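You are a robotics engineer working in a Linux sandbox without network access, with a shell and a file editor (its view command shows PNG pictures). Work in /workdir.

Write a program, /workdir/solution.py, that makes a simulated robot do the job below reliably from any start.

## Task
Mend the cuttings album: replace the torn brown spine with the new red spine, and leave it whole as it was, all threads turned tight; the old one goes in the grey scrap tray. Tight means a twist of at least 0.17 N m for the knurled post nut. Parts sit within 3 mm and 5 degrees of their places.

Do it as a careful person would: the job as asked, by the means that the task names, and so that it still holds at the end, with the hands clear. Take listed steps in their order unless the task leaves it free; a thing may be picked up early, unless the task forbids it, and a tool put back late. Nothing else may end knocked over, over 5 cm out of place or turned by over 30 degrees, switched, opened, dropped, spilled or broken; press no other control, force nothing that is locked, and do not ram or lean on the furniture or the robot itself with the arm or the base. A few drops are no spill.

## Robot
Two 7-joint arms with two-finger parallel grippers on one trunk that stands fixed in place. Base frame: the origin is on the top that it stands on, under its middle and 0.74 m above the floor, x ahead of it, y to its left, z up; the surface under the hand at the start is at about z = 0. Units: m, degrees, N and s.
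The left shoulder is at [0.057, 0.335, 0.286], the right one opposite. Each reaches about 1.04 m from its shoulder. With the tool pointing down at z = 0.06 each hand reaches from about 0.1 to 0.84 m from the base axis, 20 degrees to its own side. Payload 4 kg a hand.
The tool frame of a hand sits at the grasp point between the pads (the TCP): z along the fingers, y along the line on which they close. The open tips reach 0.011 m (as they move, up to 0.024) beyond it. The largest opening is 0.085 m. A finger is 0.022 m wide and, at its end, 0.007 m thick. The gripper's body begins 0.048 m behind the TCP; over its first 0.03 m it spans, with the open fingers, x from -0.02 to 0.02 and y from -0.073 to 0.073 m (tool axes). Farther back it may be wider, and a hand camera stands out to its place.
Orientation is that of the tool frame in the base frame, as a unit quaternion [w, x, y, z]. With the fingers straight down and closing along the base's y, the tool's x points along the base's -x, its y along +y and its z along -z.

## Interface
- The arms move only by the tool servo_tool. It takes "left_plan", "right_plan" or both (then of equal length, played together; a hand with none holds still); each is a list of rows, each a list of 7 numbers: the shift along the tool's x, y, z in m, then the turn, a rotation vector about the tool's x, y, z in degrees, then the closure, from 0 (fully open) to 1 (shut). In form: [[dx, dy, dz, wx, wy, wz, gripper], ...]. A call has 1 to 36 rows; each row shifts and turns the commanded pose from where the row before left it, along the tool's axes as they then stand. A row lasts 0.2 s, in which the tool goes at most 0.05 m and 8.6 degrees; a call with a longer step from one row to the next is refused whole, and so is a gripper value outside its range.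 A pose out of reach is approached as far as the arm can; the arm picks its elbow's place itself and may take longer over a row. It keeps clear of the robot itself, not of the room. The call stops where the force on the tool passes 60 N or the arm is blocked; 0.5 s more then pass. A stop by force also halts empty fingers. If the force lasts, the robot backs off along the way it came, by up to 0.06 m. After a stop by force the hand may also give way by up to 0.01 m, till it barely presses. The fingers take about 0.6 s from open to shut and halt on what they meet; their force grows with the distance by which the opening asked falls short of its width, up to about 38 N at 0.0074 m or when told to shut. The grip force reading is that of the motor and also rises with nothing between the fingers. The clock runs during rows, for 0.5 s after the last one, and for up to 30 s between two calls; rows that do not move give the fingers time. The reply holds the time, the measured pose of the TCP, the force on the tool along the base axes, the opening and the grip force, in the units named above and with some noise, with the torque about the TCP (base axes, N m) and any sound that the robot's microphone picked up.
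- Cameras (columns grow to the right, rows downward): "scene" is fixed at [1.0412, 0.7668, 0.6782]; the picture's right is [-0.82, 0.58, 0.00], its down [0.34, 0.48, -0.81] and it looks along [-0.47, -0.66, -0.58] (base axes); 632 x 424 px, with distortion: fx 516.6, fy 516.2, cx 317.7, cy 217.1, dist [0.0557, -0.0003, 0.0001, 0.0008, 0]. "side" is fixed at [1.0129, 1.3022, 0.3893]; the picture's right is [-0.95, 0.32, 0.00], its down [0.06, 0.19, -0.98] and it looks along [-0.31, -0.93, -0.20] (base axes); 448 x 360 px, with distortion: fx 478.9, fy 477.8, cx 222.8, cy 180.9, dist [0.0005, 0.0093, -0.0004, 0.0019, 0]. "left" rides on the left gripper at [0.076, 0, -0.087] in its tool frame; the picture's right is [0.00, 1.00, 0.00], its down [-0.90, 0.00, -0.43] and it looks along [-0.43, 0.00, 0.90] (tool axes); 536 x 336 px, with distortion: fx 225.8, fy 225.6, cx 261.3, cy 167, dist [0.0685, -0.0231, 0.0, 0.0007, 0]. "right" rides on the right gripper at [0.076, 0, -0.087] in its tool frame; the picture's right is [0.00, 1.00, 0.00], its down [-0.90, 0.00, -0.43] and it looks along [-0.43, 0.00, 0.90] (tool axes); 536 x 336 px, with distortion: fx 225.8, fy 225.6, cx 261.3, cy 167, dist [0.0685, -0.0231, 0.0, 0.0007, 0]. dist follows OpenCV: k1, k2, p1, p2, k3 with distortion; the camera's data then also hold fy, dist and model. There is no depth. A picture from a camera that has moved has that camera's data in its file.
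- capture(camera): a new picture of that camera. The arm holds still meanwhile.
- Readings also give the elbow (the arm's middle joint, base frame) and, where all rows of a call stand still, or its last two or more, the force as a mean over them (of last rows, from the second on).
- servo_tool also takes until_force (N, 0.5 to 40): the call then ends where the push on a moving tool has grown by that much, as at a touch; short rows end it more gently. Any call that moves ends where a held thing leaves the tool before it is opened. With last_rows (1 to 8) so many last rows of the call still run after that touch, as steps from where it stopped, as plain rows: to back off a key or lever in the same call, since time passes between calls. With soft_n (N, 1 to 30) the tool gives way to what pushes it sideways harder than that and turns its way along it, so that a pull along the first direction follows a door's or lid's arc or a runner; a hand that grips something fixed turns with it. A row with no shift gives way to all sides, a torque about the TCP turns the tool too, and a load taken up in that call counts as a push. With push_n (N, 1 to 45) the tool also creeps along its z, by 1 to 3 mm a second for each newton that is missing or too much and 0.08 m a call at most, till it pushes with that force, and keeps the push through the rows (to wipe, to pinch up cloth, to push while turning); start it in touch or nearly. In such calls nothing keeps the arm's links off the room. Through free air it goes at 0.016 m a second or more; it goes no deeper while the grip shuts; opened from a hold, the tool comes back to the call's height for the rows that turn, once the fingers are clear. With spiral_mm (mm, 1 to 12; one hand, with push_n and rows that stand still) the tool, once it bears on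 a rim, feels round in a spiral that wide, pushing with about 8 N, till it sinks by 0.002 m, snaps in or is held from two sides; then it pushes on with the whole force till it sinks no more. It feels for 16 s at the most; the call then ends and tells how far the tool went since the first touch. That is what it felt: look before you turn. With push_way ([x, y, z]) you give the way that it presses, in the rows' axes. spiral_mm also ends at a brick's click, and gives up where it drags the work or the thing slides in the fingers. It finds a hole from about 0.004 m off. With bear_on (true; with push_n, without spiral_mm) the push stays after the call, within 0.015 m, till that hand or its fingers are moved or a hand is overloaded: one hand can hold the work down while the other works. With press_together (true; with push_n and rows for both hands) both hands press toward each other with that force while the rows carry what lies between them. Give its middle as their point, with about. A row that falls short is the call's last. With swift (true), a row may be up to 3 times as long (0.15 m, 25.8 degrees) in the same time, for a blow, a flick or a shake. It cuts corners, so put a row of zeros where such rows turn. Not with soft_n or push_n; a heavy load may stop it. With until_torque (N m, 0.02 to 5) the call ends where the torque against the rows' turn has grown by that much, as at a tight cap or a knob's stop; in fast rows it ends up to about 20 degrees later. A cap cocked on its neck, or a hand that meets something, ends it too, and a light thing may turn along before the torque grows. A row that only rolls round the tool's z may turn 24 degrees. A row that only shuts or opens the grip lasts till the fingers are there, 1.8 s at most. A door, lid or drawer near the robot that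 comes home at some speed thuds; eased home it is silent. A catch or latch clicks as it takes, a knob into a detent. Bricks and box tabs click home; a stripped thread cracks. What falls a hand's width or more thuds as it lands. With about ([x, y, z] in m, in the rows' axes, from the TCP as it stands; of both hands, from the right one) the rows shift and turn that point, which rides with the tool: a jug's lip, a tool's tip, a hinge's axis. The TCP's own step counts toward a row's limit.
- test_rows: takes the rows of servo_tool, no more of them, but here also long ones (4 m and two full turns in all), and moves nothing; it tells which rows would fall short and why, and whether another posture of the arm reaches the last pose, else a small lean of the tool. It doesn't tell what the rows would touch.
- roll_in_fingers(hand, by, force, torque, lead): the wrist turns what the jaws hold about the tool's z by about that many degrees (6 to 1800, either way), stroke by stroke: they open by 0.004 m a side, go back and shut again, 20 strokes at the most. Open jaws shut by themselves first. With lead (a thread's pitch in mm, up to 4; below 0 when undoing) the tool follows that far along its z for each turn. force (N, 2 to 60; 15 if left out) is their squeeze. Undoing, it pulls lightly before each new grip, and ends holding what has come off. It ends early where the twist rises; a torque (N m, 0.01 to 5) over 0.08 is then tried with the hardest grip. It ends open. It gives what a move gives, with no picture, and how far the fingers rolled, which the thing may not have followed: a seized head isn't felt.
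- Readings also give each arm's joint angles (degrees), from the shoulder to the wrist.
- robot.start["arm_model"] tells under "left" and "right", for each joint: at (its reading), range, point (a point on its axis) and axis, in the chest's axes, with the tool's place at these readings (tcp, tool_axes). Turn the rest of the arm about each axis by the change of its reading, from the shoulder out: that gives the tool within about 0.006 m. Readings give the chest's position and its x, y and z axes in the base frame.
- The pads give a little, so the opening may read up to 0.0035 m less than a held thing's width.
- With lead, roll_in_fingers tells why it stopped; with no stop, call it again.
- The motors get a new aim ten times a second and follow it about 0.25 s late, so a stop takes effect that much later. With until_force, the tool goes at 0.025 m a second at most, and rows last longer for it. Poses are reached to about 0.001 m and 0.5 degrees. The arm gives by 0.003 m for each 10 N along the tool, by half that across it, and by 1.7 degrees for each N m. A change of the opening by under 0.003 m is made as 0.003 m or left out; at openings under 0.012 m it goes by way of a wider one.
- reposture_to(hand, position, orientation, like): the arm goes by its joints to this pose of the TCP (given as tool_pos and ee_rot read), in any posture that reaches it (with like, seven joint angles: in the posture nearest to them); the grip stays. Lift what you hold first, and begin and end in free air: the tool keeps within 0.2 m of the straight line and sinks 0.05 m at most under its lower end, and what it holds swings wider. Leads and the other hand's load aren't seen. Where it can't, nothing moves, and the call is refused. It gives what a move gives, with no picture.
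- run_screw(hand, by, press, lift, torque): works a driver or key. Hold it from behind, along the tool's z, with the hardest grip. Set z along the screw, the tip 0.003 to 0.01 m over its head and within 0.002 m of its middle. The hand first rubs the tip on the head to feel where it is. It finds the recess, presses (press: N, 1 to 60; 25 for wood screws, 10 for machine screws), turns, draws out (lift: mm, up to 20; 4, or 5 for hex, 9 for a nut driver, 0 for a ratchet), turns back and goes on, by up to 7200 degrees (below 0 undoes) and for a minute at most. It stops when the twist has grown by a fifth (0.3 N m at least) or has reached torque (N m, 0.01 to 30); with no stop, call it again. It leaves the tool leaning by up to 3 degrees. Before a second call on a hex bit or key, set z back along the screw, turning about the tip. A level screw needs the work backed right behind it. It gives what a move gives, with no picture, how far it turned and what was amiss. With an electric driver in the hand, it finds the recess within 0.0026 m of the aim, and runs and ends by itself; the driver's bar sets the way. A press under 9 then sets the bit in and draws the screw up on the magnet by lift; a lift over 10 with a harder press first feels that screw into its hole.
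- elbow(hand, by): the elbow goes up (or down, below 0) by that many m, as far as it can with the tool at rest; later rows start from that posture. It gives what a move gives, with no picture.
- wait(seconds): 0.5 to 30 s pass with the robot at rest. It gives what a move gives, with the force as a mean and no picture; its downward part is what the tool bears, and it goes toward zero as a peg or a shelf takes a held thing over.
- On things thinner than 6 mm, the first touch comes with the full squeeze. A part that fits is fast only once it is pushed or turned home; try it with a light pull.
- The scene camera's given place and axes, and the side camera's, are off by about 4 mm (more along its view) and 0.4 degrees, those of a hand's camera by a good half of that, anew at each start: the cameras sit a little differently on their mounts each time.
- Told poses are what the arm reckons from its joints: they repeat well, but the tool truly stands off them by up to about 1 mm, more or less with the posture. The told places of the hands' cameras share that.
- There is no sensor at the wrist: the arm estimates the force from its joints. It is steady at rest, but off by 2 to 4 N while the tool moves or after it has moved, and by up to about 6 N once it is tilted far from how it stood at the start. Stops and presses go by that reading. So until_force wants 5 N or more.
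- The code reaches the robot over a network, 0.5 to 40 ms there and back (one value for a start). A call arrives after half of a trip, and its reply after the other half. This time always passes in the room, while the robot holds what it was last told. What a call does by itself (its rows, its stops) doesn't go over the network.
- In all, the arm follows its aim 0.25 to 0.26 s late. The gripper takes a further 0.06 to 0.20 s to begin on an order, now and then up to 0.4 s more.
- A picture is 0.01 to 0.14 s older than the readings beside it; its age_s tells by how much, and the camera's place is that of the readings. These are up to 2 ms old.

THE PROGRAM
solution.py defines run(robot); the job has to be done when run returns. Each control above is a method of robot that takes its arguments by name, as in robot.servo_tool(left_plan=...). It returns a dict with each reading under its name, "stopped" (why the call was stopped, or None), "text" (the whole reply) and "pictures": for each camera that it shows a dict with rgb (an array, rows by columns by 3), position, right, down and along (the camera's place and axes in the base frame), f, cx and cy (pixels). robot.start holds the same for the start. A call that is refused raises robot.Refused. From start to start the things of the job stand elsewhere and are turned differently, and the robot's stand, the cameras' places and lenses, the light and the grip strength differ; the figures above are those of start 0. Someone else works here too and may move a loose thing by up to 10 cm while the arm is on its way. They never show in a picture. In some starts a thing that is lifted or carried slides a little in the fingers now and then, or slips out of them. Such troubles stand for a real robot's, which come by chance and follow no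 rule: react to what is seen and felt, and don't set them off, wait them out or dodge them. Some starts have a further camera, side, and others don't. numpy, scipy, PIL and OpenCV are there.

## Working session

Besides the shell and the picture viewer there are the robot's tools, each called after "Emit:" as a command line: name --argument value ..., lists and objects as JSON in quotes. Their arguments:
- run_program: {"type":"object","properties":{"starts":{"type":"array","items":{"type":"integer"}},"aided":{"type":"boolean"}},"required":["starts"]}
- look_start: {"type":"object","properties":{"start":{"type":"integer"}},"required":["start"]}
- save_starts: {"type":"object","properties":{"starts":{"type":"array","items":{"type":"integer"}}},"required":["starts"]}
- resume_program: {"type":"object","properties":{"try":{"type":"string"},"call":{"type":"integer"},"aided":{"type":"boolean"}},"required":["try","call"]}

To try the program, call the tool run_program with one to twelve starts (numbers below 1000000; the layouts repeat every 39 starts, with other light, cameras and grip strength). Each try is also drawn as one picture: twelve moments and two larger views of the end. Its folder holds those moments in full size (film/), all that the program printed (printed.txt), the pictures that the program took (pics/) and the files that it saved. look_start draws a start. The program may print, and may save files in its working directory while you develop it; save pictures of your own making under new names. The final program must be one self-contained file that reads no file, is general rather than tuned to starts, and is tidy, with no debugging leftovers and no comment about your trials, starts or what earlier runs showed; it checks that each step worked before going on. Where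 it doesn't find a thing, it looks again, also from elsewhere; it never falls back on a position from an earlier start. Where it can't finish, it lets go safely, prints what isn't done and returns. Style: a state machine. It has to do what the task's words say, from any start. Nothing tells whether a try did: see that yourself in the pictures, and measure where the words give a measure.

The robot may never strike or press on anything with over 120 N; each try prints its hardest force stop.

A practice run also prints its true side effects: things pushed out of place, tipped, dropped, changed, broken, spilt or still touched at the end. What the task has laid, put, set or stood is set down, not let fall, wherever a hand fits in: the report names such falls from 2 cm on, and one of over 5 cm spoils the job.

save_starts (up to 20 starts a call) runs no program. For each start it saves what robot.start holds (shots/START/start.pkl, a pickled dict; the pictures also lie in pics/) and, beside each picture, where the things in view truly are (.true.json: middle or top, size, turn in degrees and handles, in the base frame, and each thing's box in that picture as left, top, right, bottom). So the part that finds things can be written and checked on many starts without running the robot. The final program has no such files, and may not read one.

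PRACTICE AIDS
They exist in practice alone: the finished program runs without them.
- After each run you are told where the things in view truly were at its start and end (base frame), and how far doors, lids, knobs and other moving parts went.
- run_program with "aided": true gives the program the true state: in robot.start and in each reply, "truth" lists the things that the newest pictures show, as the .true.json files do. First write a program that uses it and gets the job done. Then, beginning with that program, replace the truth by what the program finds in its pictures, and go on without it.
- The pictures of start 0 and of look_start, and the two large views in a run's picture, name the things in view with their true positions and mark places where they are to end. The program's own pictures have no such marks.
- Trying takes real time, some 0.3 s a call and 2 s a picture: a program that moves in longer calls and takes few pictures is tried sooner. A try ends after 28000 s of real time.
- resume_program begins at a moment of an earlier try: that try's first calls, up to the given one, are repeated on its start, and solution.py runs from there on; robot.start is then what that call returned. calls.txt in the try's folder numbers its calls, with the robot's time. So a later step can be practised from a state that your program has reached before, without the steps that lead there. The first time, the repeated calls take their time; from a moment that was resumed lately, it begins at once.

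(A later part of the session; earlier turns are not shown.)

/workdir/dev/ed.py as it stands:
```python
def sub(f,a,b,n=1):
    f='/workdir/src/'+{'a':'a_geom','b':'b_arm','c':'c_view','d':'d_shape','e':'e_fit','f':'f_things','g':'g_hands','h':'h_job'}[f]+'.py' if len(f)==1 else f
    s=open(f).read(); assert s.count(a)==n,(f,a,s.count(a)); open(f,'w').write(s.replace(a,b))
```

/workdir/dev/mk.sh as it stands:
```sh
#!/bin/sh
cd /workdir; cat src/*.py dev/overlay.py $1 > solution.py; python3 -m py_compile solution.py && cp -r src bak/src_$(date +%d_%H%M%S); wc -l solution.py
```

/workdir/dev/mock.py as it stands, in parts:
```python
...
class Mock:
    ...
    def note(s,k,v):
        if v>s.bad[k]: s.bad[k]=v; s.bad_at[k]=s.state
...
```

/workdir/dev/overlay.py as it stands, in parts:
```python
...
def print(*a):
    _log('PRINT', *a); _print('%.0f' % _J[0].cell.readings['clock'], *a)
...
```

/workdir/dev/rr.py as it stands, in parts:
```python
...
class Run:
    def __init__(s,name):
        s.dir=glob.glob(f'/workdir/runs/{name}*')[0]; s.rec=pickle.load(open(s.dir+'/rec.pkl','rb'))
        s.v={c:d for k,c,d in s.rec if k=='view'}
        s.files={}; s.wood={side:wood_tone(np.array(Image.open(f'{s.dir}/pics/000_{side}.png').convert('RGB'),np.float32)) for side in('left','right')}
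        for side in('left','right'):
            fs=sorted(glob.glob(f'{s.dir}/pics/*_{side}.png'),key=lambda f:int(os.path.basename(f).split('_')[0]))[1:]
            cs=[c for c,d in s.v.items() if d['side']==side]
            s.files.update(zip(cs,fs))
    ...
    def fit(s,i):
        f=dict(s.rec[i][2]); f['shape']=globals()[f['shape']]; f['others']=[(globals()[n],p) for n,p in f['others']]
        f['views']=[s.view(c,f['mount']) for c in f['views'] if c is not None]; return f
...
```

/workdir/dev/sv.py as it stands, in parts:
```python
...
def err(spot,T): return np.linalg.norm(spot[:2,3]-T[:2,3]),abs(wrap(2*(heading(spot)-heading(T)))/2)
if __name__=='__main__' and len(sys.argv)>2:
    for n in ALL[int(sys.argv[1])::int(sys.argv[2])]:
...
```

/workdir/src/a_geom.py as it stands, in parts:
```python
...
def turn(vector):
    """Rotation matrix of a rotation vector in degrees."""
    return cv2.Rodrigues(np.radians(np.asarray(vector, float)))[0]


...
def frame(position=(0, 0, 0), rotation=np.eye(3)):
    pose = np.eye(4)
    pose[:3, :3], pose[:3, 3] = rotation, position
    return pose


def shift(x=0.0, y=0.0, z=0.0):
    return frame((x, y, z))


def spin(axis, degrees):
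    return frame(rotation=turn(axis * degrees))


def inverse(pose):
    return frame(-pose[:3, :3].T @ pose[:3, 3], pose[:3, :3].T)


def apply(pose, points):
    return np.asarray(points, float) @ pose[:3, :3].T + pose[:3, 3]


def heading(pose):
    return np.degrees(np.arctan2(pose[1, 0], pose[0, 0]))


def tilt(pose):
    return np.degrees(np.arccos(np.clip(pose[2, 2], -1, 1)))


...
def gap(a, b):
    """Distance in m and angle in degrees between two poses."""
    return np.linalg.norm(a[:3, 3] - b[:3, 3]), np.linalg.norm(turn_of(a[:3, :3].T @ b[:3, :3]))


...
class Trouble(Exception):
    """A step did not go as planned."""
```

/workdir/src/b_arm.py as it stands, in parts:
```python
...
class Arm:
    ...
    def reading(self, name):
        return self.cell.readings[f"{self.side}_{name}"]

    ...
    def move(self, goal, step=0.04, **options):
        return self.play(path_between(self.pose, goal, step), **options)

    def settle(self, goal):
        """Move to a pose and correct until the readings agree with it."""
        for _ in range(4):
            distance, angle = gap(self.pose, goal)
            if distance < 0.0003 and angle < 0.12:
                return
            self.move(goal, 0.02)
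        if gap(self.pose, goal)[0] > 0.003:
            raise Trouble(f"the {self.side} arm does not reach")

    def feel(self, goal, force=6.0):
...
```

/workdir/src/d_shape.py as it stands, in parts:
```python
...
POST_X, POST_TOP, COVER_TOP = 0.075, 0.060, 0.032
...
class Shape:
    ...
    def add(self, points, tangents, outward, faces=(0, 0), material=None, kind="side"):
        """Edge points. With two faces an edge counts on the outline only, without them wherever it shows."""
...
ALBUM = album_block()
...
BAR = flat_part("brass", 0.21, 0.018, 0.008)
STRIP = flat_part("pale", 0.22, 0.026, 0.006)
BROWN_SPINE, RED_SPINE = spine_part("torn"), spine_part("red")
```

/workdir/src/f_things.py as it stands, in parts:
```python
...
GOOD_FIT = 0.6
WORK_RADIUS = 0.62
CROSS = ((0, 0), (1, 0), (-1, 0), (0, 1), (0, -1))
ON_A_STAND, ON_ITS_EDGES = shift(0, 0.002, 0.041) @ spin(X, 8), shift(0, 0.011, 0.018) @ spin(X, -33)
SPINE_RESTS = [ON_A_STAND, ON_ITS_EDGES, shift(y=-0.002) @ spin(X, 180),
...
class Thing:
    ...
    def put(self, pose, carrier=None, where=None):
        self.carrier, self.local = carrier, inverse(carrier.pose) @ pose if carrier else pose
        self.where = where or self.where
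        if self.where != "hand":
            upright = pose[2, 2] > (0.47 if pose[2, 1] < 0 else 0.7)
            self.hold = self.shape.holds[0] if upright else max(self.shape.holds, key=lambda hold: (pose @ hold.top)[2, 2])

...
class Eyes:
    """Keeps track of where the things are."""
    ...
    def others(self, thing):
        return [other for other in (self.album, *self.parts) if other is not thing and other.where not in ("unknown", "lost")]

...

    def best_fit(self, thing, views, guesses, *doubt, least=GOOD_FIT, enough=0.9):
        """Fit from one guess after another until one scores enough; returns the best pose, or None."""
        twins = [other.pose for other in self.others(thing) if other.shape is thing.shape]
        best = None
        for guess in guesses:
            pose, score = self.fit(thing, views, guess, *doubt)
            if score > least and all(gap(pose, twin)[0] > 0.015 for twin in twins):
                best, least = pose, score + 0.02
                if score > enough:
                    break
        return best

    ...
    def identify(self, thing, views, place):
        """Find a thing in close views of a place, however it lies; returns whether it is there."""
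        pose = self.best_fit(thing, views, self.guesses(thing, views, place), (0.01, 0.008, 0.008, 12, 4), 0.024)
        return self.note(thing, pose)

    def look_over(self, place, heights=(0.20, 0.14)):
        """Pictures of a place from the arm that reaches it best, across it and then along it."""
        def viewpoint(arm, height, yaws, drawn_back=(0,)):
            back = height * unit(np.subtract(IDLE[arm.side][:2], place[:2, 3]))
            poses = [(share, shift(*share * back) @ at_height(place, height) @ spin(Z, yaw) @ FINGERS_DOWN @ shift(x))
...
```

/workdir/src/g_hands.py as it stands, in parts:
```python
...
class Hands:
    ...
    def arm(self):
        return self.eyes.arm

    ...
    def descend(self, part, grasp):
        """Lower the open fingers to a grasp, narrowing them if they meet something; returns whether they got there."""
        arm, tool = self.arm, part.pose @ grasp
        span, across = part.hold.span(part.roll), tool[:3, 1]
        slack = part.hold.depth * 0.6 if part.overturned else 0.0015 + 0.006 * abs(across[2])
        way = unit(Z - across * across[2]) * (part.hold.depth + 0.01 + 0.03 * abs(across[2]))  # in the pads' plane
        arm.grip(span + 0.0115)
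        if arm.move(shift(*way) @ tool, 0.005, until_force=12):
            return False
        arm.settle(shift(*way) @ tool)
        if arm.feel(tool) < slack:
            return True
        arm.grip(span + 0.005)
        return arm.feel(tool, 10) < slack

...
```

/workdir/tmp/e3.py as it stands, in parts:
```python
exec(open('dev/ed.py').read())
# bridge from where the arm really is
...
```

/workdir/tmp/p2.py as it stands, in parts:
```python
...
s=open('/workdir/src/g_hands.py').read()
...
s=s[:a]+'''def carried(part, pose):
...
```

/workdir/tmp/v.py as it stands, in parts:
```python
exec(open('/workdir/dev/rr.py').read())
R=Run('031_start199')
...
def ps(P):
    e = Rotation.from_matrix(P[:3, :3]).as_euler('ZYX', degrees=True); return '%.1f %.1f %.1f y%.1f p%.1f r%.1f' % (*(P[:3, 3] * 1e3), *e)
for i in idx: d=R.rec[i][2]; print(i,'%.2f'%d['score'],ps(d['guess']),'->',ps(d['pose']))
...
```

View /workdir/tmp/a.png

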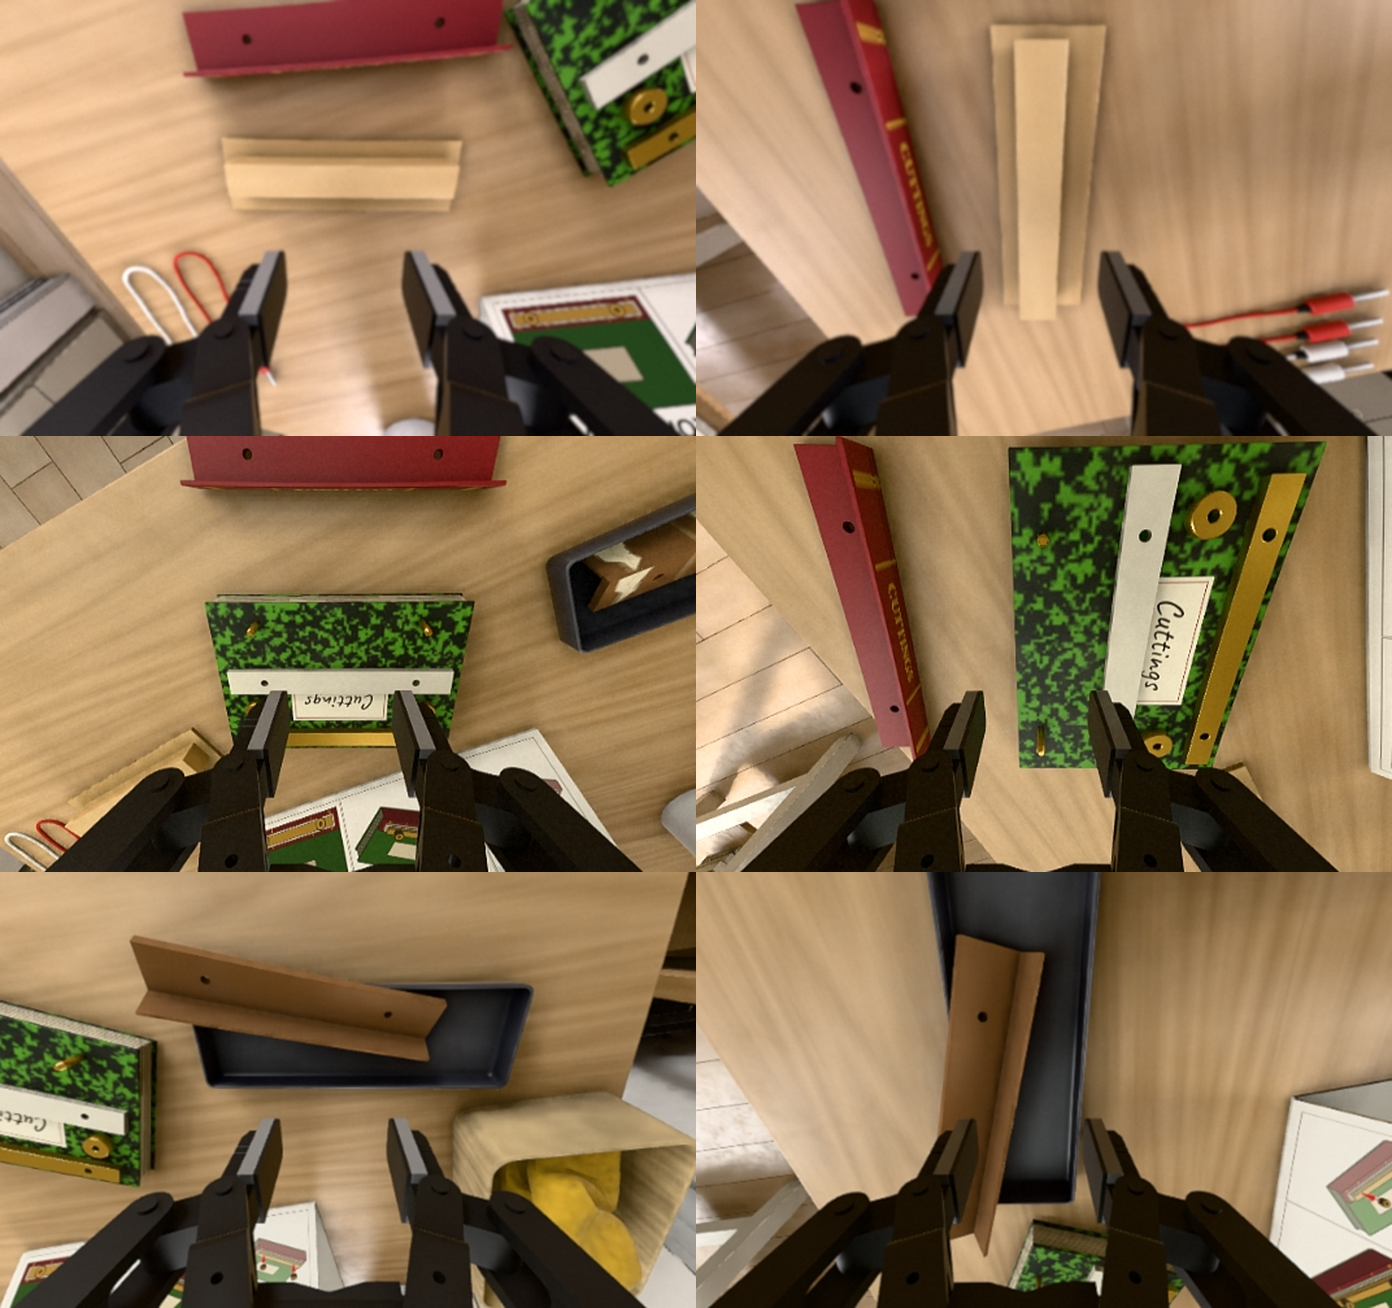

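```bash
cd /workdir && awk '$1>=130 && $1<=139' runs/031_start199/moves.txt | cut -c1-175; ls runs/031_start199/pics | head -5; ls runs/031_start199/pics | wc -l; grep -a 'fit3[7-9]\|fit4' runs/031_start199/log.txt | head -20 | cut -c1-120
```

```text
131 917.3 servo l n1 | 511.3 49.9 95.7 y75.9 p-9.2 r-0.2 | e 0.0 0.1 -0.0 y0.0 p0.0 r0.0 | J [ 30  45 -12  82  19  59  55] el [0.32 0.19 0.58] F [0.7, 1.2, 1.8] w37.2 ["left j
132 919.6 servo l n9 | 515.8 48.4 62.3 y76.2 p-8.2 r-1.3 | e -1.1 -4.2 -7.5 y-0.3 p0.5 r1.1 | J [ 30  48 -11  84  20  53  54] el [0.33 0.18 0.57] F [3.1, 4.2, 12.4] w38.4 ["le
133 920.4 servo l n1 | 516.4 48.1 61.8 y76.1 p-8.6 r-1.2 | e -0.9 -4.9 -7.0 y-0.1 p0.1 r1.0 | J [ 30  48 -11  83  21  54  53] el [0.33 0.18 0.57] F [6.8, 3.9, 22.0] w39.6 ["le
134 921.6 servo l n1 | 515.5 48.5 61.4 y76.2 p-8.3 r-1.3 | e -1.0 -3.9 -6.6 y-0.3 p0.3 r1.1 | J [ 30  48 -11  84  20  53  53] el [0.33 0.18 0.57] F [12.4, 1.8, 30.7] w40.8 ["l
135 922.3 servo l n1 | 517.5 48.2 60.3 y76.1 p-8.3 r-1.1 | e -1.0 -5.9 -5.5 y-0.1 p0.4 r1.0 | J [ 30  48 -11  83  20  54  54] el [0.33 0.18 0.57] F [16.8, 0.0, 37.6] w42.0 ["l
136 923.0 servo l n1 | 515.2 48.4 60.7 y76.6 p-8.6 r-1.4 | e -0.7 -3.6 -5.9 y-0.6 p0.1 r1.1 | J [ 30  48 -11  84  21  53  53] el [0.33 0.18 0.57] F [22.3, -0.2, 43.4] w42.8 ["
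137 924.2 servo l n1 | 514.7 48.6 60.3 y76.2 p-8.6 r-1.1 | e -0.0 0.5 0.4 y0.3 p-0.0 r-0.2 | J [ 30  48 -11  84  21  54  53] el [0.33 0.18 0.57] F [19.9, -0.6, 42.4] w44.8 ["l
138 926.5 servo l n6 | 497.5 52.3 87.2 y74.6 p-9.7 r4.4 | e 5.4 18.2 32.0 y1.6 p-1.1 r-5.3 | J [ 30  47 -13  80  18  63  56] el [0.33 0.18 0.57] F [2.0, 2.3, 2.2] w39.6 ["left
139 927.9 servo l n4 | 497.0 51.7 120.9 y74.6 p-9.7 r4.3 | e 0.5 0.4 -1.0 y-0.0 p0.1 r0.1 | J [ 29  45 -14  78  18  68  57] el [0.32 0.19 0.59] F [2.1, 1.3, 1.2] w39.6 ["left 
396_left.json
396_left.png
397_right.json
397_right.png
405_left.json
72
 814.7 #39    fit37 strip loose 0.98 d 3.4 -1.6 0.4 y0.3 p0.2 r0.2
 829.3 #52    fit39 strip loose 0.72 d -4.8 0.6 0.2 y0.5 p-0.5 r0.2
 829.3 #52    fit40 strip loose 0.67 d -3.5 0.4 0.2 y0.7 p-0.3 r0.0
 829.3 #52    fit41 strip loose 0.72 d 0.8 0.6 0.2 y0.5 p-0.2 r0.4
 829.3 #52    fit42 strip loose 0.67 d 2.0 -3.5 0.0 y-0.1 p-0.0 r0.1
 829.3 #52    fit43 strip loose 0.67 d 2.0 4.3 0.1 y1.3 p-0.1 r0.2
 836.1 #58    fit45 strip loose 0.83 d 1.1 -0.1 0.3 y-0.1 p-0.8 r0.4
 847.8 #70    fit47 strip loose 0.82 d 2.1 -0.4 0.2 y0.2 p-0.3 r-0.0
```

```bash
cd /workdir && python3 - <<'E'
exec(open('dev/ed.py').read())
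sub('f','''        twins = [other.pose for other in self.others(thing) if other.shape is thing.shape]
        best = None
        for guess in guesses:
            pose, score = self.fit(thing, views, guess, *doubt)
            if score > least and all(gap(pose, twin)[0] > 0.015 for twin in twins):
''','''        best = None
        for guess in guesses:
            pose, score = self.fit(thing, views, guess, *doubt)
            if score > least and self.possible(thing, pose):
''',1)
sub('f','''    def best_fit(self''','''    def possible(self, thing, pose):
        """A part can lie neither where its twin does nor inside the album."""
        points, (low, high) = apply(inverse(self.album.pose) @ pose, thing.shape.points), np.array(ALBUM.boxes[-1])
        buried = np.all((points > low + (0.006, 0.006, -0.01)) & (points < high - (0.006, 0.006, 0.002)), 1)
        twins = [other.pose for other in self.others(thing) if other.shape is thing.shape]
        return thing.seat is None or buried.mean() < 0.1 and all(gap(pose, twin)[0] > 0.015 for twin in twins)

    def best_fit(self''',1)
sub('b','''            self.move(goal, 0.02)
        if gap''','''            self.move(goal, 0.02)
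            if np.linalg.norm(self.reading("contact_force")) > 14:
                raise Trouble(f"the {self.side} hand has caught on something")
        if gap''',1)
sub('g','''        if arm.move(shift(*way) @ tool, 0.005, until_force=12):''','''        if arm.move(shift(*way) @ tool, 0.005, until_force=12) or arm.pressing:''',1)
sub('dev/rr.py',"np.array(Image.open(f'{s.dir}/pics/000_{side}.png')","np.array(Image.open(min(glob.glob(f'{s.dir}/pics/*_{side}.png'),key=lambda f:int(os.path.basename(f).split('_')[0])))",1)
E
cat > tmp/f.py <<'E'
import glob,re,numpy as np
# largest force readings after plain (unstopped) moves in the unaided/aided clean runs
out=[]
for d in glob.glob('/workdir/runs/028_*')+glob.glob('/workdir/runs/030_*')+glob.glob('/workdir/runs/020_*'):
    try: L=open(d+'/moves.txt',errors='ignore').read().split('\n')
    except: continue
    for l in L:
        m=re.search(r' F \[(.*?)\]',l)
        if m and ' servo ' in l and 'stopped' not in l:
            F=np.array(eval(m[1])); out.append((np.linalg.norm(F),F[2],d[-12:],l[:70]))
out.sort(reverse=True); print(len(out))
for o in out[:14]: print('%.1f %.1f'%o[:2],*o[2:])
E
python3 tmp/f.py; sh dev/mk.sh dev/resume.py
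```

```text
16272
18.0 15.0 028_start192 490 1034.4 servo l n1 | 588.4 -84.6 81.2 y168.0 p-0.1 r0.1 | e 0.1 1.3
17.8 15.5 028_start192 489 1033.6 servo l n1 | 588.2 -84.5 81.3 y168.4 p0.4 r0.4 | e -0.1 1.3
16.0 14.4 028_start192 488 1032.8 servo l n1 | 588.3 -84.8 81.4 y167.9 p0.0 r0.0 | e 0.0 1.5 
15.5 13.7 028_start192 487 1032.1 servo l n1 | 588.3 -84.8 81.4 y168.3 p0.1 r0.2 | e 0.0 1.5 
15.0 13.2 028_start192 486 1031.4 servo l n1 | 588.3 -84.9 81.4 y168.3 p0.1 r0.1 | e 0.0 1.6 
13.5 10.4 028_start192 483 1029.8 servo l n1 | 590.9 -84.2 81.4 y169.3 p0.4 r0.1 | e 0.4 -0.8
13.3 11.0 028_start192 485 1030.7 servo l n1 | 588.5 -84.9 81.4 y168.0 p-0.2 r0.1 | e 0.2 1.6
11.3 9.0 028_start192 482 1029.1 servo l n1 | 591.1 -84.3 81.4 y169.0 p-0.3 r-0.2 | e 0.6 -0
10.8 7.7 028_start192 492 1035.2 servo l n1 | 586.5 -83.5 81.1 y168.1 p-0.5 r-0.1 | e -2.1 -
10.7 7.2 028_start192 481 1028.4 servo l n1 | 591.2 -84.1 81.4 y169.2 p0.1 r-0.2 | e 0.6 -1.
9.7 6.4 028_start192 480 1027.6 servo l n1 | 591.7 -83.9 81.4 y169.6 p0.3 r-0.1 | e 1.1 -1.
8.3 -4.1 028_start186 452 834.5 servo r n1 | 638.4 17.6 86.4 y-120.3 p0.1 r0.2 | e 1.1 -0.8 
7.6 6.3 030_start209 405 825.5 servo l n13 | 561.3 -112.5 54.4 y73.4 p0.0 r-1.4 | e 0.0 -0.
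7.5 3.7 030_start213 348 749.8 servo r n14 | 670.4 -90.2 59.0 y99.2 p-0.1 r-1.2 | e 0.1 -0.
1646 solution.py
```

Emit:
resume_program --try "029_start199" --call 364

```text
start 199: the program ran to its end; ended at 811 s after 34 calls; force stops 0; side effects: none; picture: runs/032_start199/film.png
truly, at the start (base frame, m): green album block middle [0.493, 0.104, 0.03], turned 75.0 degrees; new red spine middle [0.561, 0.444, 0.004], turned 99.0 degrees; packing strip middle [0.557, 0.087, 0.043], turned 75.0 degrees; brass clamp bar middle [0.557, 0.087, 0.05], turned 75.0 degrees; knurled post nut middle [0.538, 0.014, 0.059], turned 75.0 degrees; knurled post nut middle [0.576, 0.159, 0.059], turned 75.0 degrees; torn brown spine middle [0.558, 0.086, 0.023], turned 75.0 degrees; grey scrap tray top [0.488, -0.246, 0.004], turned 87.0 degrees; spine rest middle [0.469, 0.439, 0.018], turned 85.0 degrees; grey scrap tray middle [0.488, -0.246, 0.015], turned 87.0 degrees; album leaflet middle [0.236, 0.06, 0.133], turned 81.0 degrees; small yellow t-shirt middle [0.302, -0.403, 0.043], its own corners (two of the hem, then the upper outer ends) [[0.364, -0.415, 0.007], [0.285, -0.428, 0.007], [0.278, -0.335, 0.026], [0.357, -0.46, 0.006]], the middle of its top edge [0.211, -0.349, 0.006], 15% lying open; small linen hamper middle [0.305, -0.402, 0.045], turned 90.0 degrees
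truly, at the end (base frame, m): green album block middle [0.493, 0.104, 0.03], turned 75.0 degrees; new red spine middle [0.559, 0.087, 0.023], turned 75.0 degrees; packing strip middle [0.557, 0.087, 0.043], turned 75.0 degrees; brass clamp bar middle [0.431, 0.12, 0.036], turned 76.0 degrees; knurled post nut middle [0.444, 0.027, 0.037], turned 75.0 degrees; knurled post nut middle [0.485, 0.193, 0.037], turned 60.0 degrees; torn brown spine middle [0.497, -0.246, 0.008], turned 88.0 degrees; grey scrap tray top [0.488, -0.246, 0.004], turned 87.0 degrees; small yellow t-shirt middle [0.302, -0.403, 0.043], its own corners (two of the hem, then the upper outer ends) [[0.364, -0.415, 0.007], [0.285, -0.428, 0.007], [0.278, -0.335, 0.026], [0.357, -0.46, 0.006]], the middle of its top edge [0.211, -0.349, 0.006], 15% lying open; album leaflet middle [0.236, 0.06, 0.133], turned 81.0 degrees; small linen hamper middle [0.305, -0.402, 0.045], turned 90.0 degrees; grey scrap tray middle [0.488, -0.246, 0.015], turned 87.0 degrees; spine rest middle [0.469, 0.439, 0.018], turned 85.0 degrees; walnut parts tray middle [0.43, -0.005, -0.259], turned 90.0 degrees; birch parts tray middle [0.46, 0.24, -0.259], turned 90.0 degrees
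```

```bash
cd /workdir; cat runs/032_start199/log.txt | cut -c1-150 | head -40; sed -n '340,368p' runs/032_start199/calls.txt | tr '\n' ';' | cut -c1-900; echo; sed -n '340,368p' runs/031_start199/calls.txt | tr '\n' ';' | cut -c1-900; ls runs/032_start199 runs/032_start199/pics
```

```text
 772.0 #0 RECOVER
 784.3 #12    fit2 album loose 0.98 d -1.0 1.1 0.5 y-0.0 p0.0 r0.0
 784.3 #12   identify album True loose 556.0 87.3 0.0 y75.5 p0.0 r0.0 cpu1
 795.1 #22    fit5 strip lost 0.81 d 2.3 -0.3 2.9 y0.1 p-0.0 r15.2
 795.1 #22    fit6 strip lost 0.81 d 2.2 -0.3 -17.0 y0.1 p-0.0 r15.4
 795.1 #22    fit7 strip lost 0.13 d -22.4 5.8 -0.2 y2.7 p0.6 r1.7
 795.1 #22    fit8 strip lost 0.00 d 0.0 0.0 0.0 y0.0 p0.0 r0.0
 795.1 #22    fit9 strip lost 0.00 d -7.2 -2.3 0.0 y-0.8 p0.1 r-0.2
 795.1 #22    fit10 strip lost 0.00 d -7.2 2.3 0.1 y0.8 p0.0 r0.3
 795.1 #22    fit11 strip lost 0.47 d -16.2 8.4 -5.0 y1.2 p-2.8 r-38.0
 795.1 #22    fit12 strip lost 0.46 d -15.8 -1.9 3.2 y2.2 p1.7 r19.8
 795.1 #22    fit13 strip lost 0.46 d -15.9 0.4 -3.2 y-2.3 p-1.6 r19.8
 795.1 #22    fit14 strip lost 0.00 d 0.0 0.0 0.0 y0.0 p0.0 r0.0
 795.1 #22    fit15 strip lost 0.28 d 4.9 24.0 -4.8 y0.0 p0.5 r2.1
 795.1 #22    fit16 strip lost 0.30 d 3.7 -24.3 4.8 y0.0 p-0.5 r2.2
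 795.1 #22    fit17 strip lost 0.40 d -4.4 7.0 -9.2 y4.5 p-2.4 r-31.0
 795.1 #22    fit18 strip lost 0.53 d -9.2 -16.7 -4.9 y1.8 p4.9 r22.0
 795.1 #22    fit19 strip lost 0.50 d -8.2 24.3 11.5 y-2.4 p-4.5 r20.7
 795.1 #22    fit20 strip lost 0.81 d 4.7 -1.0 -3.0 y0.6 p-0.0 r15.5
 795.1 #22    fit21 strip lost 0.29 d 8.6 10.4 -3.0 y-0.0 p0.5 r-6.1
 795.1 #22    fit22 strip lost 0.29 d 8.6 -9.8 2.9 y0.0 p-0.5 r-6.5
 795.1 #22    fit23 strip lost 0.81 d 10.3 -1.0 -17.0 y0.6 p-0.1 r15.4
 795.1 #22    fit24 strip lost 0.28 d 14.2 -4.0 -4.8 y-0.0 p0.5 r2.2
 795.1 #22    fit25 strip lost 0.28 d 14.2 3.7 4.8 y-0.0 p-0.5 r2.2
 795.1 #22    fit26 strip lost 0.67 d -13.6 -0.9 -0.4 y0.6 p-0.2 r0.6
 795.1 #22    fit27 strip lost 0.68 d -10.0 -1.7 -8.1 y1.5 p1.8 r-3.5
 795.1 #22    fit28 strip lost 0.67 d -10.1 1.4 8.3 y-1.6 p-1.8 r-2.3
 795.1 #22    fit29 strip lost 0.00 d 0.0 0.0 0.0 y0.0 p0.0 r0.0
 795.1 #22    fit30 strip lost 0.53 d -3.5 2.5 -6.3 y-0.2 p-1.1 r-11.3
 795.1 #22    fit31 strip lost 0.50 d -3.4 -2.1 6.2 y0.5 p1.0 r-10.9
 795.1 #22    fit32 strip lost 0.43 d -23.6 -1.2 -0.9 y5.2 p-5.7 r-41.4
 795.1 #22    fit33 strip lost 0.48 d -8.0 -14.9 -1.3 y7.6 p4.0 r19.9
 795.1 #22    fit34 strip lost 0.48 d -7.8 13.0 1.1 y-7.7 p-4.0 r19.9
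 795.1 #22    fit35 strip lost 0.39 d 9.7 -3.7 -0.8 y-1.1 p2.8 r-44.7
 795.1 #22    fit36 strip lost 0.50 d 7.3 -11.0 -4.0 y-0.6 p-2.5 r2.5
 795.1 #22    fit37 strip lost 0.54 d 7.3 10.7 3.1 y0.6 p2.5 r7.4
 795.1 #22   identify packing strip True seat 556.0 87.3 46.0 y75.5 p0.0 r0.0 cpu6
 810.6 #32    fit40 strip seat 0.84 d -0.2 0.3 1.6 y0.0 p-0.1 r0.2
 810.6 #32    fit41 strip seat 0.84 d -0.2 0.3 -18.3 y0.0 p-0.1 r0.1
 810.6 #32    fit42 strip seat 0.13 d -22.6 3.6 -1.6 y0.3 p-0.5 r-1.9
340 744.5 s servo_tool;341 745.2 s servo_tool;342 746.0 s servo_tool;343 746.7 s servo_tool;344 750.9 s servo_tool;345 751.9 s servo_tool;346 753.2 s servo_tool;347 753.2 s capture;348 754.3 s servo_tool;349 755.0 s servo_tool;350 755.0 s capture;351 756.2 s servo_tool;352 758.3 s servo_tool;353 759.0 s servo_tool;354 759.7 s servo_tool;355 760.4 s servo_tool;356 761.1 s servo_tool;357 763.5 s servo_tool;358 764.2 s servo_tool;359 765.1 s servo_tool;360 769.6 s servo_tool;361 770.3 s servo_tool;362 770.3 s capture;363 771.1 s servo_tool;364 772.0 s servo_tool;365 772.0 s capture;366 772.0 s capture;367 773.0 s servo_tool;368 774.1 s servo_tool;

340 744.5 s servo_tool;341 745.2 s servo_tool;342 746.0 s servo_tool;343 746.7 s servo_tool;344 750.9 s servo_tool;345 751.9 s servo_tool;346 753.2 s servo_tool;347 753.2 s capture;348 754.3 s servo_tool;349 755.0 s servo_tool;350 755.0 s capture;351 756.2 s servo_tool;352 758.3 s servo_tool;353 759.0 s servo_tool;354 759.7 s servo_tool;355 760.4 s servo_tool;356 761.1 s servo_tool;357 763.5 s servo_tool;358 764.2 s servo_tool;359 765.1 s servo_tool;360 769.6 s servo_tool;361 770.3 s servo_tool;362 770.3 s capture;363 771.1 s servo_tool;364 771.9 s servo_tool;365 771.9 s capture;366 771.9 s capture;367 772.9 s servo_tool;368 774.0 s servo_tool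;
runs/032_start199:
calls.txt
film
film.png
log.txt
moves.txt
pics
printed.txt
rec.pkl
solution.py

runs/032_start199/pics:
397_left.json
397_left.png
398_right.json
398_right.png
405_left.json
405_left.png
410_left.json
410_left.png
415_left.json
415_left.png
420_left.json
420_left.png
425_left.json
425_left.png
430_left.json
430_left.png
```

View /workdir/runs/032_start199/film.png

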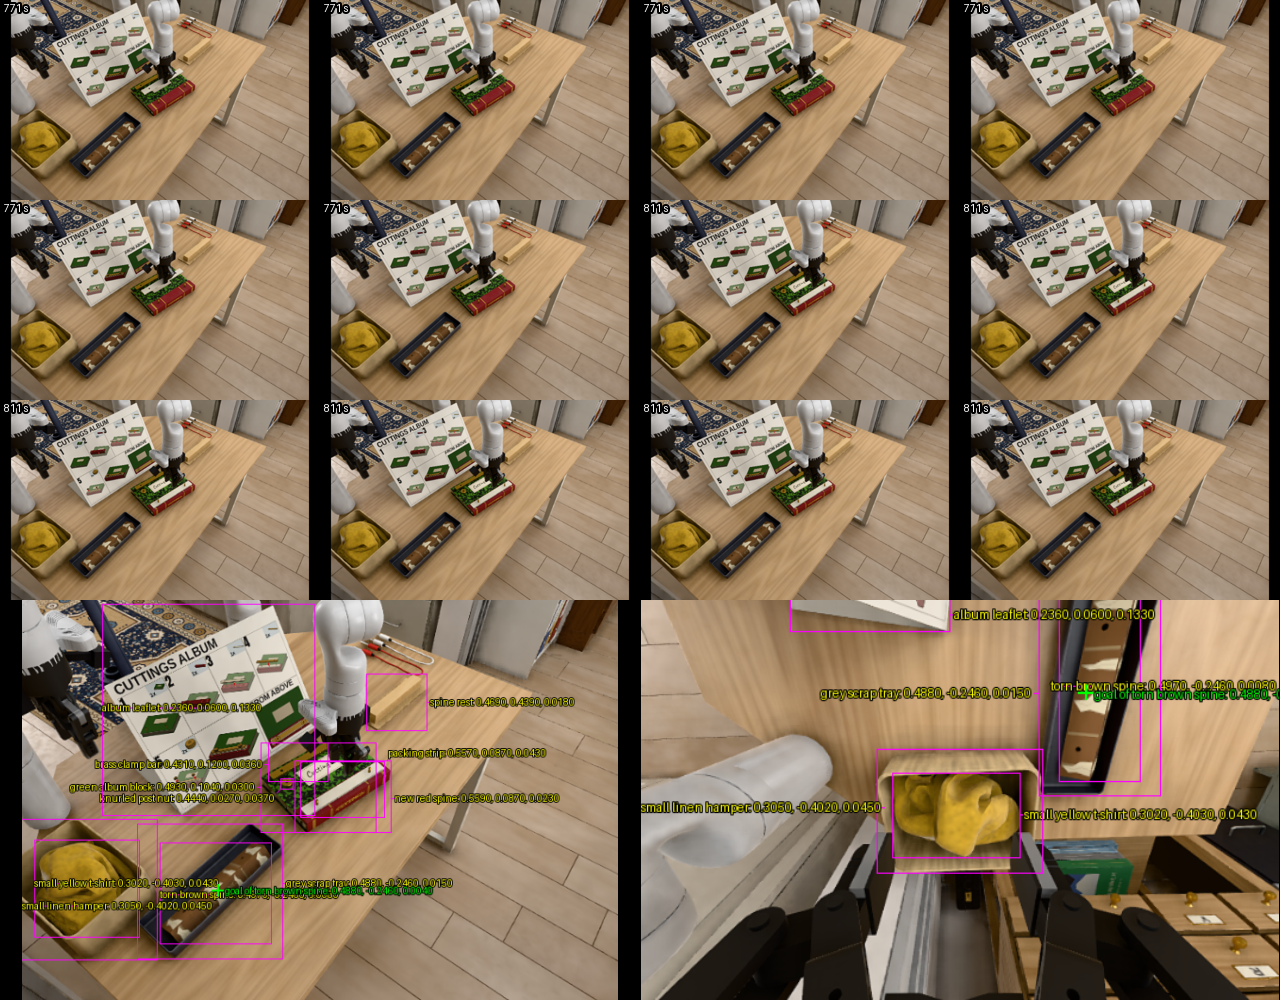

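```bash
cd /workdir && cat dev/tr.py; cat > tmp/c.py <<'E'
import glob,pickle,re,collections,os
C=collections.Counter()
for d in sorted(glob.glob('/workdir/runs/0[123]*')):
    if not os.path.exists(d+'/rec.pkl'): continue
    L=open(d+'/log.txt',errors='ignore').read()
    n=len(re.findall(r'identify (packing|clamp|post)',L)); m=len(re.findall(r'identify (red|brown)',L))
    rec=pickle.load(open(d+'/rec.pkl','rb')); t=any(k=='truth' for k,c,x in rec)
    C[d.split('/')[-1][:3],t,'flat']+=n; C[d.split('/')[-1][:3],t,'spine']+=m
print(sorted(C.items()))
E
python3 tmp/c.py
```

```text
import sys,glob,re
d=glob.glob('/workdir/runs/'+sys.argv[1])[0]; a,b=float(sys.argv[2]),float(sys.argv[3]); lim=float(sys.argv[4]) if len(sys.argv)>4 else .55
for l in open(d+'/log.txt'):
    try: t=float(l[:7])
    except: continue
    m=re.search(r'fit\d+ \w+ \w+ (\d\.\d\d)',l)
    if a<=t<=b and not(m and float(m[1])<lim) and 'release' not in l: print(re.sub(r'\s+',' ',l.replace('stopped in row','row').replace('the force on the tool changed by as muc','force'))[:135])
[(('012', True, 'flat'), 0), (('012', True, 'spine'), 0), (('013', False, 'flat'), 0), (('013', False, 'spine'), 0), (('014', True, 'flat'), 11), (('014', True, 'spine'), 1), (('015', True, 'flat'), 27), (('015', True, 'spine'), 41), (('016', True, 'flat'), 25), (('016', True, 'spine'), 13), (('017', True, 'flat'), 32), (('017', True, 'spine'), 154), (('018', True, 'flat'), 7), (('018', True, 'spine'), 118), (('019', True, 'flat'), 20), (('019', True, 'spine'), 90), (('020', True, 'flat'), 22), (('020', True, 'spine'), 12), (('021', True, 'flat'), 73), (('021', True, 'spine'), 37), (('028', True, 'flat'), 22), (('028', True, 'spine'), 13), (('029', True, 'flat'), 40), (('029', True, 'spine'), 13), (('030', False, 'flat'), 38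), (('030', False, 'spine'), 14), (('031', False, 'flat'), 1), (('031', False, 'spine'), 0), (('032', False, 'flat'), 2), (('032', False, 'spine'), 0)]
```

```bash
cd /workdir && cat > dev/idn.py <<'E'
"""offline check of Eyes.identify on recorded cases with truth"""
exec(open('/workdir/dev/rr.py').read())
import time
NAME={'packing strip':'packing strip','clamp bar':'brass clamp bar','post nut':'knurled post nut','red spine':'new red spine','brown spine':'torn brown spine'}
SH={'packing strip':'STRIP','clamp bar':'BAR','post nut':'NUT','red spine':'RED_SPINE','brown spine':'BROWN_SPINE'}
def ps(P):
    e = Rotation.from_matrix(P[:3, :3]).as_euler('ZYX', degrees=True); return '%.1f %.1f %.1f y%.1f p%.1f r%.1f' % (*(P[:3, 3] * 1e3), *e)
def cases(pats,kinds):
    for pat in pats:
      for d in sorted(glob.glob('/workdir/runs/'+pat)):
        if not os.path.exists(d+'/rec.pkl'): continue
        ev=[(int(m[1]),m[2],m[3]) for m in re.finditer(r'#(\d+)\s+identify (\w+ \w+) (True|False)',open(d+'/log.txt',errors='ignore').read()) if m[2] in kinds]
        if not ev: continue
        R=Run(os.path.basename(d)+'/../'+os.path.basename(d)) if 0 else Run(os.path.basename(d)); seen=[]
        if os.path.basename(R.dir)!=os.path.basename(d): continue
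        for c,name,ok in ev:
            fs=[i for i,(k,n,x) in enumerate(R.rec) if k=='fit' and n==c and x['shape']==SH[name] and len(x['views'])==2 and None not in x['views']]
            if not fs: continue
            vs=R.rec[fs[-1]][2]['views']
            if R.v[vs[0]]['tool'][2,3]>0.25: continue
            T=[t for k,n,x in R.rec if k=='truth' and n in vs for t in x if t['name']==NAME[name]]
            if not T: continue
            mid=R.v[vs[1]]['tool'][:2,3]; t=min(T,key=lambda t:np.linalg.norm(np.array(t['centre'][:2])-mid))
            if np.linalg.norm(np.array(t['centre'][:2])-mid)>.14: continue
            key=(name,*np.round(t['centre'],3))
            if key in seen: continue
            seen.append(key); yield R,c,name,ok,fs[-1],t
def setup(R,name,i,t):
    f=R.fit(i); e=Eyes(None); things=[e.album,*e.parts]
    thing=next(p for p in things if p.name==name)
    for p in things: p.where='unknown'
    free=[p for p in things if p is not thing]
    for sh,P in f['others']:
        p=next(p for p in free if p.shape is sh); free.remove(p); p.put(P,None,'loose')
    thing.put(shift(*t['centre'])@spin(Z,t['yaw']),None,'lost'); e.tray.put(shift(9,9,0))
    return e,thing,f['views'],shift(t['centre'][0]+.01,t['centre'][1]-.01,0)@spin(Z,t['yaw'])
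if __name__=='__main__':
    kinds=[k for k in NAME if any(a in k for a in sys.argv[1].split(','))]; n=0; E=[]
    for R,c,name,ok,i,t in cases(sys.argv[2:],kinds):
        e,thing,views,place=setup(R,name,i,t); got=[None]; note=e.note
        e.note=lambda th,p:(got.__setitem__(0,p),note(th,p))[1]
        t0=time.process_time(); r=e.identify(thing,views,place); dt=time.process_time()-t0; n+=1
        tr=apply(inverse(e.album.pose),t['centre'])*1e3
        if not r: print(os.path.basename(R.dir),c,name,'MISS true',tr.round(0),'tilt',t.get('tilt'),'cpu%.0f'%dt); continue
        P=got[0]; err=(apply(P,thing.shape.centre)-t['centre'])*1e3; tl=min(tilt(P),180-tilt(P)) if 'spine' not in name else tilt(P); tt=t.get('tilt',0); tt=min(tt,180-tt) if 'spine' not in name else tt
        E.append((np.linalg.norm(err[:2]),abs(err[2]),abs(tl-tt),dt))
        if E[-1][0]>3 or E[-1][1]>2.5 or E[-1][2]>5: print(os.path.basename(R.dir),c,name,thing.where,'true',tr.round(0),'err',err.round(1),'tilt %.0f/%.0f'%(tl,tt),'cpu%.0f'%dt)
    E=np.array(E); print(n,'cases, found',len(E),'mean',E.mean(0).round(2),'max',E.max(0).round(1))
E
(python3 dev/idn.py strip '01[4-9]*' '02*' > tmp/id_strip.out 2>&1 & python3 dev/idn.py bar '01[4-9]*' '02*' > tmp/id_bar.out 2>&1; wait); cat tmp/id_strip.out tmp/id_bar.out | cut -c1-170
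```

```text
017_start67 251 packing strip park true [ 1. 62. 35.] err [ 0.1 -0.7  1.9] tilt 8/0 cpu0
029_start204 465 packing strip loose true [ 1. 49. 35.] err [0.9 0.3 3.3] tilt 10/0 cpu0
29 cases, found 29 mean [0.68 0.81 1.96 0.57] max [2.5 3.3 9.6 4.4]
015_start64 265 clamp bar park true [ -1. 130.  36.] err [-0.3  0.3 -0.5] tilt 6/0 cpu0
016_start40 383 clamp bar park true [ -1. 129.  36.] err [-1.  -0.1 -0.2] tilt 6/0 cpu0
017_start67 554 clamp bar park true [ -1. 130.  36.] err [-1.  -0.1  0.3] tilt 6/0 cpu0
017_start70 245 clamp bar park true [  1. 131.  36.] err [-0.2  0.4  0.3] tilt 8/0 cpu0
021_start132 815 clamp bar park true [  1. 131.  36.] err [-0.2 -0.1  0.1] tilt 6/0 cpu0
021_start139 247 clamp bar park true [  1. 134.  36.] err [-0.2  0.   1.7] tilt 14/0 cpu2
021_start142 228 clamp bar loose true [ 1. 99. 46.] err [-0.1 -0.3 -0.4] tilt 7/0 cpu2
029_start192 186 clamp bar seat true [-0. -1. 50.] err [-0.1  0.4 -0.9] tilt 6/0 cpu0
14 cases, found 14 mean [0.61 0.67 5.7  0.7 ] max [ 1.2  2.1 14.2  1.7]
```

```bash
cd /workdir && python3 - <<'E'
exec(open('dev/ed.py').read())
sub('f','''(0.01, 0.008, 0.008, 12, 4), 0.024)
        return self.note(thing, pose)
''','''(0.01, 0.008, 0.008, 12, 4), 0.024)
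        if pose is not None and thing.shape in (BAR, STRIP) and tilt(pose) < 25:  # a slight roll hardly shows
            level = frame(pose[:3, 3], turn(heading(pose) * Z))
            guesses = [shift(z=z) @ level for z in (0, -0.003)] + [pose]
            pose = self.best_fit(thing, views, guesses, (0.003, 0.003, 0.003, 0, 1), 0.008, 6, least=0.5, enough=1)
        return self.note(thing, pose)
''',1)
sub('dev/idn.py',"if E[-1][0]>3 or","if tt>20 or E[-1][0]>3 or",1)
E
(python3 dev/idn.py strip '01[4-9]*' '02*' > tmp/id_strip.out 2>&1 & python3 dev/idn.py bar '01[4-9]*' '02*' > tmp/id_bar.out 2>&1; wait); cat tmp/id_strip.out tmp/id_bar.out | cut -c1-170
cat > tmp/v.py <<'E'
exec(open('/workdir/dev/idn.py').read().split("if __name__")[0])
for run,c,t in(('031_start199',23,dict(centre=[.522,.098,.035],yaw=75)),('032_start199',22,dict(centre=[.557,.087,.043],yaw=75)),('029_start199',386,dict(centre=[.522,.098,.035],yaw=75)),('029_start192',291,dict(centre=[.603,-.012,.053],yaw=82))):
    R=Run(run); i=[i for i,(k,n,x) in enumerate(R.rec) if k=='fit' and n==c and x['shape']=='STRIP'][-1]
    e,thing,views,place=setup(R,'packing strip',i,t); note=e.note
    e.note=lambda th,p:(print(run,p is not None and ps(inverse(e.album.pose)@p)),note(th,p))[1]
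    print(e.identify(thing,views,place),thing.where,thing.overturned,[ (np.round(x['centre'],3),x.get('tilt')) for k,n,xs in R.rec if k=='truth' and n==c for x in xs if 'strip' in x['name']])
E
python3 tmp/v.py
```

```text
029_start192 291 packing strip loose true [ 0.  8. 53.] err [-0.2 -0.2  0.9] tilt 74/74 cpu5
029_start204 428 packing strip loose true [ 1. 51. 35.] err [0.4 0.3 2.7] tilt 0/0 cpu1
029_start204 465 packing strip loose true [ 1. 49. 35.] err [0.8 0.3 3.1] tilt 0/0 cpu1
29 cases, found 29 mean [0.69 0.83 0.01 0.83] max [2.5 3.1 0.4 4.9]
017_start67 175 clamp bar seat true [ 1. -0. 50.] err [ 0.3 -1.1  2.8] tilt 0/0 cpu0
14 cases, found 14 mean [0.54 0.51 0.   0.93] max [1.1 2.8 0.  2. ]
031_start199 1.4 34.1 39.6 y-0.1 p0.4 r-1.7
True loose False []
032_start199 2.1 0.6 46.5 y0.0 p0.0 r0.0
True seat False []
029_start199 -0.2 34.4 36.7 y-0.0 p0.0 r0.0
True loose False [(array([0.524, 0.096, 0.035]), 0)]
029_start192 0.1 5.5 53.0 y-0.2 p0.2 r106.4
True loose True [(array([ 0.603, -0.012,  0.053]), 74)]
```

```bash
cd /workdir && python3 - <<'E'
exec(open('dev/ed.py').read())
sub('f','''        if pose is not None and thing.shape in (BAR, STRIP) and tilt(pose) < 25:  # a slight roll hardly shows
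            level = frame(pose[:3, 3], turn(heading(pose) * Z))
            guesses = [shift(z=z) @ level for z in (0, -0.003)] + [pose]
            pose = self.best_fit(thing, views, guesses, (0.003, 0.003, 0.003, 0, 1), 0.008, 6, least=0.5, enough=1)
''','''        if pose is not None and thing.shape in (BAR, STRIP) and tilt(pose) < 25:
            # Their roll and height hardly show, so lying flat on something is preferred.
            tops = [top for top in np.add(FLOORS, thing.shape.thickness) if abs(top - pose[2, 3]) < 0.005]
            guesses = [shift(*pose[:2, 3], top) @ spin(Z, heading(pose)) for top in tops] + [pose]
            pose = self.best_fit(thing, views, guesses, (0.003, 0.003, 0.0005, 0, 1), 0.008, 6, least=0.5, enough=1)
''',1)
sub('f','''WORK_RADIUS = 0.62
''','''WORK_RADIUS = 0.62
FLOORS = (0.0, COVER_TOP, 0.040, 0.046, POST_TOP)  # the table, the cover, the spine, the strip and the posts
''',1)
E
(python3 dev/idn.py strip '01[4-9]*' '02*' > tmp/id_strip.out 2>&1 & python3 dev/idn.py bar '01[4-9]*' '02*' > tmp/id_bar.out 2>&1; wait); cat tmp/id_strip.out tmp/id_bar.out | cut -c1-170; python3 tmp/v.py
python3 dev/mkresume.py 029_start199 366 FIT_STRIP left 'parked(*e.nuts, e.bar, e.strip); seated(e.new); e.old.put(shift(.49,-.25,.02), None, "tray"); e.strip.where = "lost"; job.fit_bar = lambda: State.DONE' && sh dev/mk.sh dev/resume.py
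```

```text
029_start192 291 packing strip loose true [ 0.  8. 53.] err [-0.2 -0.2  0.9] tilt 74/74 cpu5
29 cases, found 29 mean [0.67 0.49 0.01 0.73] max [2.5 1.3 0.4 4.7]
14 cases, found 14 mean [0.57 0.39 0.   0.83] max [1.3 1.5 0.  1.8]
031_start199 2.1 34.1 39.1 y-0.1 p0.4 r-1.7
True loose False []
032_start199 2.1 0.5 46.5 y0.0 p0.0 r0.0
True seat False []
029_start199 -0.1 34.3 37.2 y0.0 p0.0 r0.0
True loose False [(array([0.524, 0.096, 0.035]), 0)]
029_start192 0.1 5.5 53.0 y-0.2 p0.2 r106.4
True loose True [(array([ 0.603, -0.012,  0.053]), 74)]
1652 solution.py
```

Emit:
resume_program --try "029_start199" --call 372

```text
start 199: the program ran to its end; ended at 816 s after 31 calls; force stops 0; side effects: none; picture: runs/033_start199/film.png
truly, at the start (base frame, m): green album block middle [0.493, 0.104, 0.03], turned 75.0 degrees; new red spine middle [0.561, 0.444, 0.004], turned 99.0 degrees; packing strip middle [0.557, 0.087, 0.043], turned 75.0 degrees; brass clamp bar middle [0.557, 0.087, 0.05], turned 75.0 degrees; knurled post nut middle [0.538, 0.014, 0.059], turned 75.0 degrees; knurled post nut middle [0.576, 0.159, 0.059], turned 75.0 degrees; torn brown spine middle [0.558, 0.086, 0.023], turned 75.0 degrees; grey scrap tray top [0.488, -0.246, 0.004], turned 87.0 degrees; spine rest middle [0.469, 0.439, 0.018], turned 85.0 degrees; grey scrap tray middle [0.488, -0.246, 0.015], turned 87.0 degrees; album leaflet middle [0.236, 0.06, 0.133], turned 81.0 degrees; small yellow t-shirt middle [0.302, -0.403, 0.043], its own corners (two of the hem, then the upper outer ends) [[0.364, -0.415, 0.007], [0.285, -0.428, 0.007], [0.278, -0.335, 0.026], [0.357, -0.46, 0.006]], the middle of its top edge [0.211, -0.349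, 0.006], 15% lying open; small linen hamper middle [0.305, -0.402, 0.045], turned 90.0 degrees
truly, at the end (base frame, m): green album block middle [0.493, 0.104, 0.03], turned 75.0 degrees; new red spine middle [0.559, 0.087, 0.023], turned 75.0 degrees; packing strip middle [0.557, 0.087, 0.043], turned 75.0 degrees; brass clamp bar middle [0.431, 0.12, 0.036], turned 76.0 degrees; knurled post nut middle [0.444, 0.027, 0.037], turned 75.0 degrees; knurled post nut middle [0.485, 0.193, 0.037], turned 60.0 degrees; torn brown spine middle [0.497, -0.246, 0.008], turned 88.0 degrees; grey scrap tray top [0.488, -0.246, 0.004], turned 87.0 degrees; small yellow t-shirt middle [0.302, -0.403, 0.043], its own corners (two of the hem, then the upper outer ends) [[0.364, -0.415, 0.007], [0.285, -0.428, 0.007], [0.278, -0.335, 0.026], [0.357, -0.46, 0.006]], the middle of its top edge [0.211, -0.349, 0.006], 15% lying open; album leaflet middle [0.236, 0.06, 0.133], turned 81.0 degrees; small linen hamper middle [0.305, -0.402, 0.045], turned 90.0 degrees; grey scrap tray middle [0.488, -0.246, 0.015], turned 87.0 degrees; spine rest middle [0.469, 0.439, 0.018], turned 85.0 degrees; walnut parts tray middle [0.43, -0.005, -0.259], turned 90.0 degrees; birch parts tray middle [0.46, 0.24, -0.259], turned 90.0 degrees
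```

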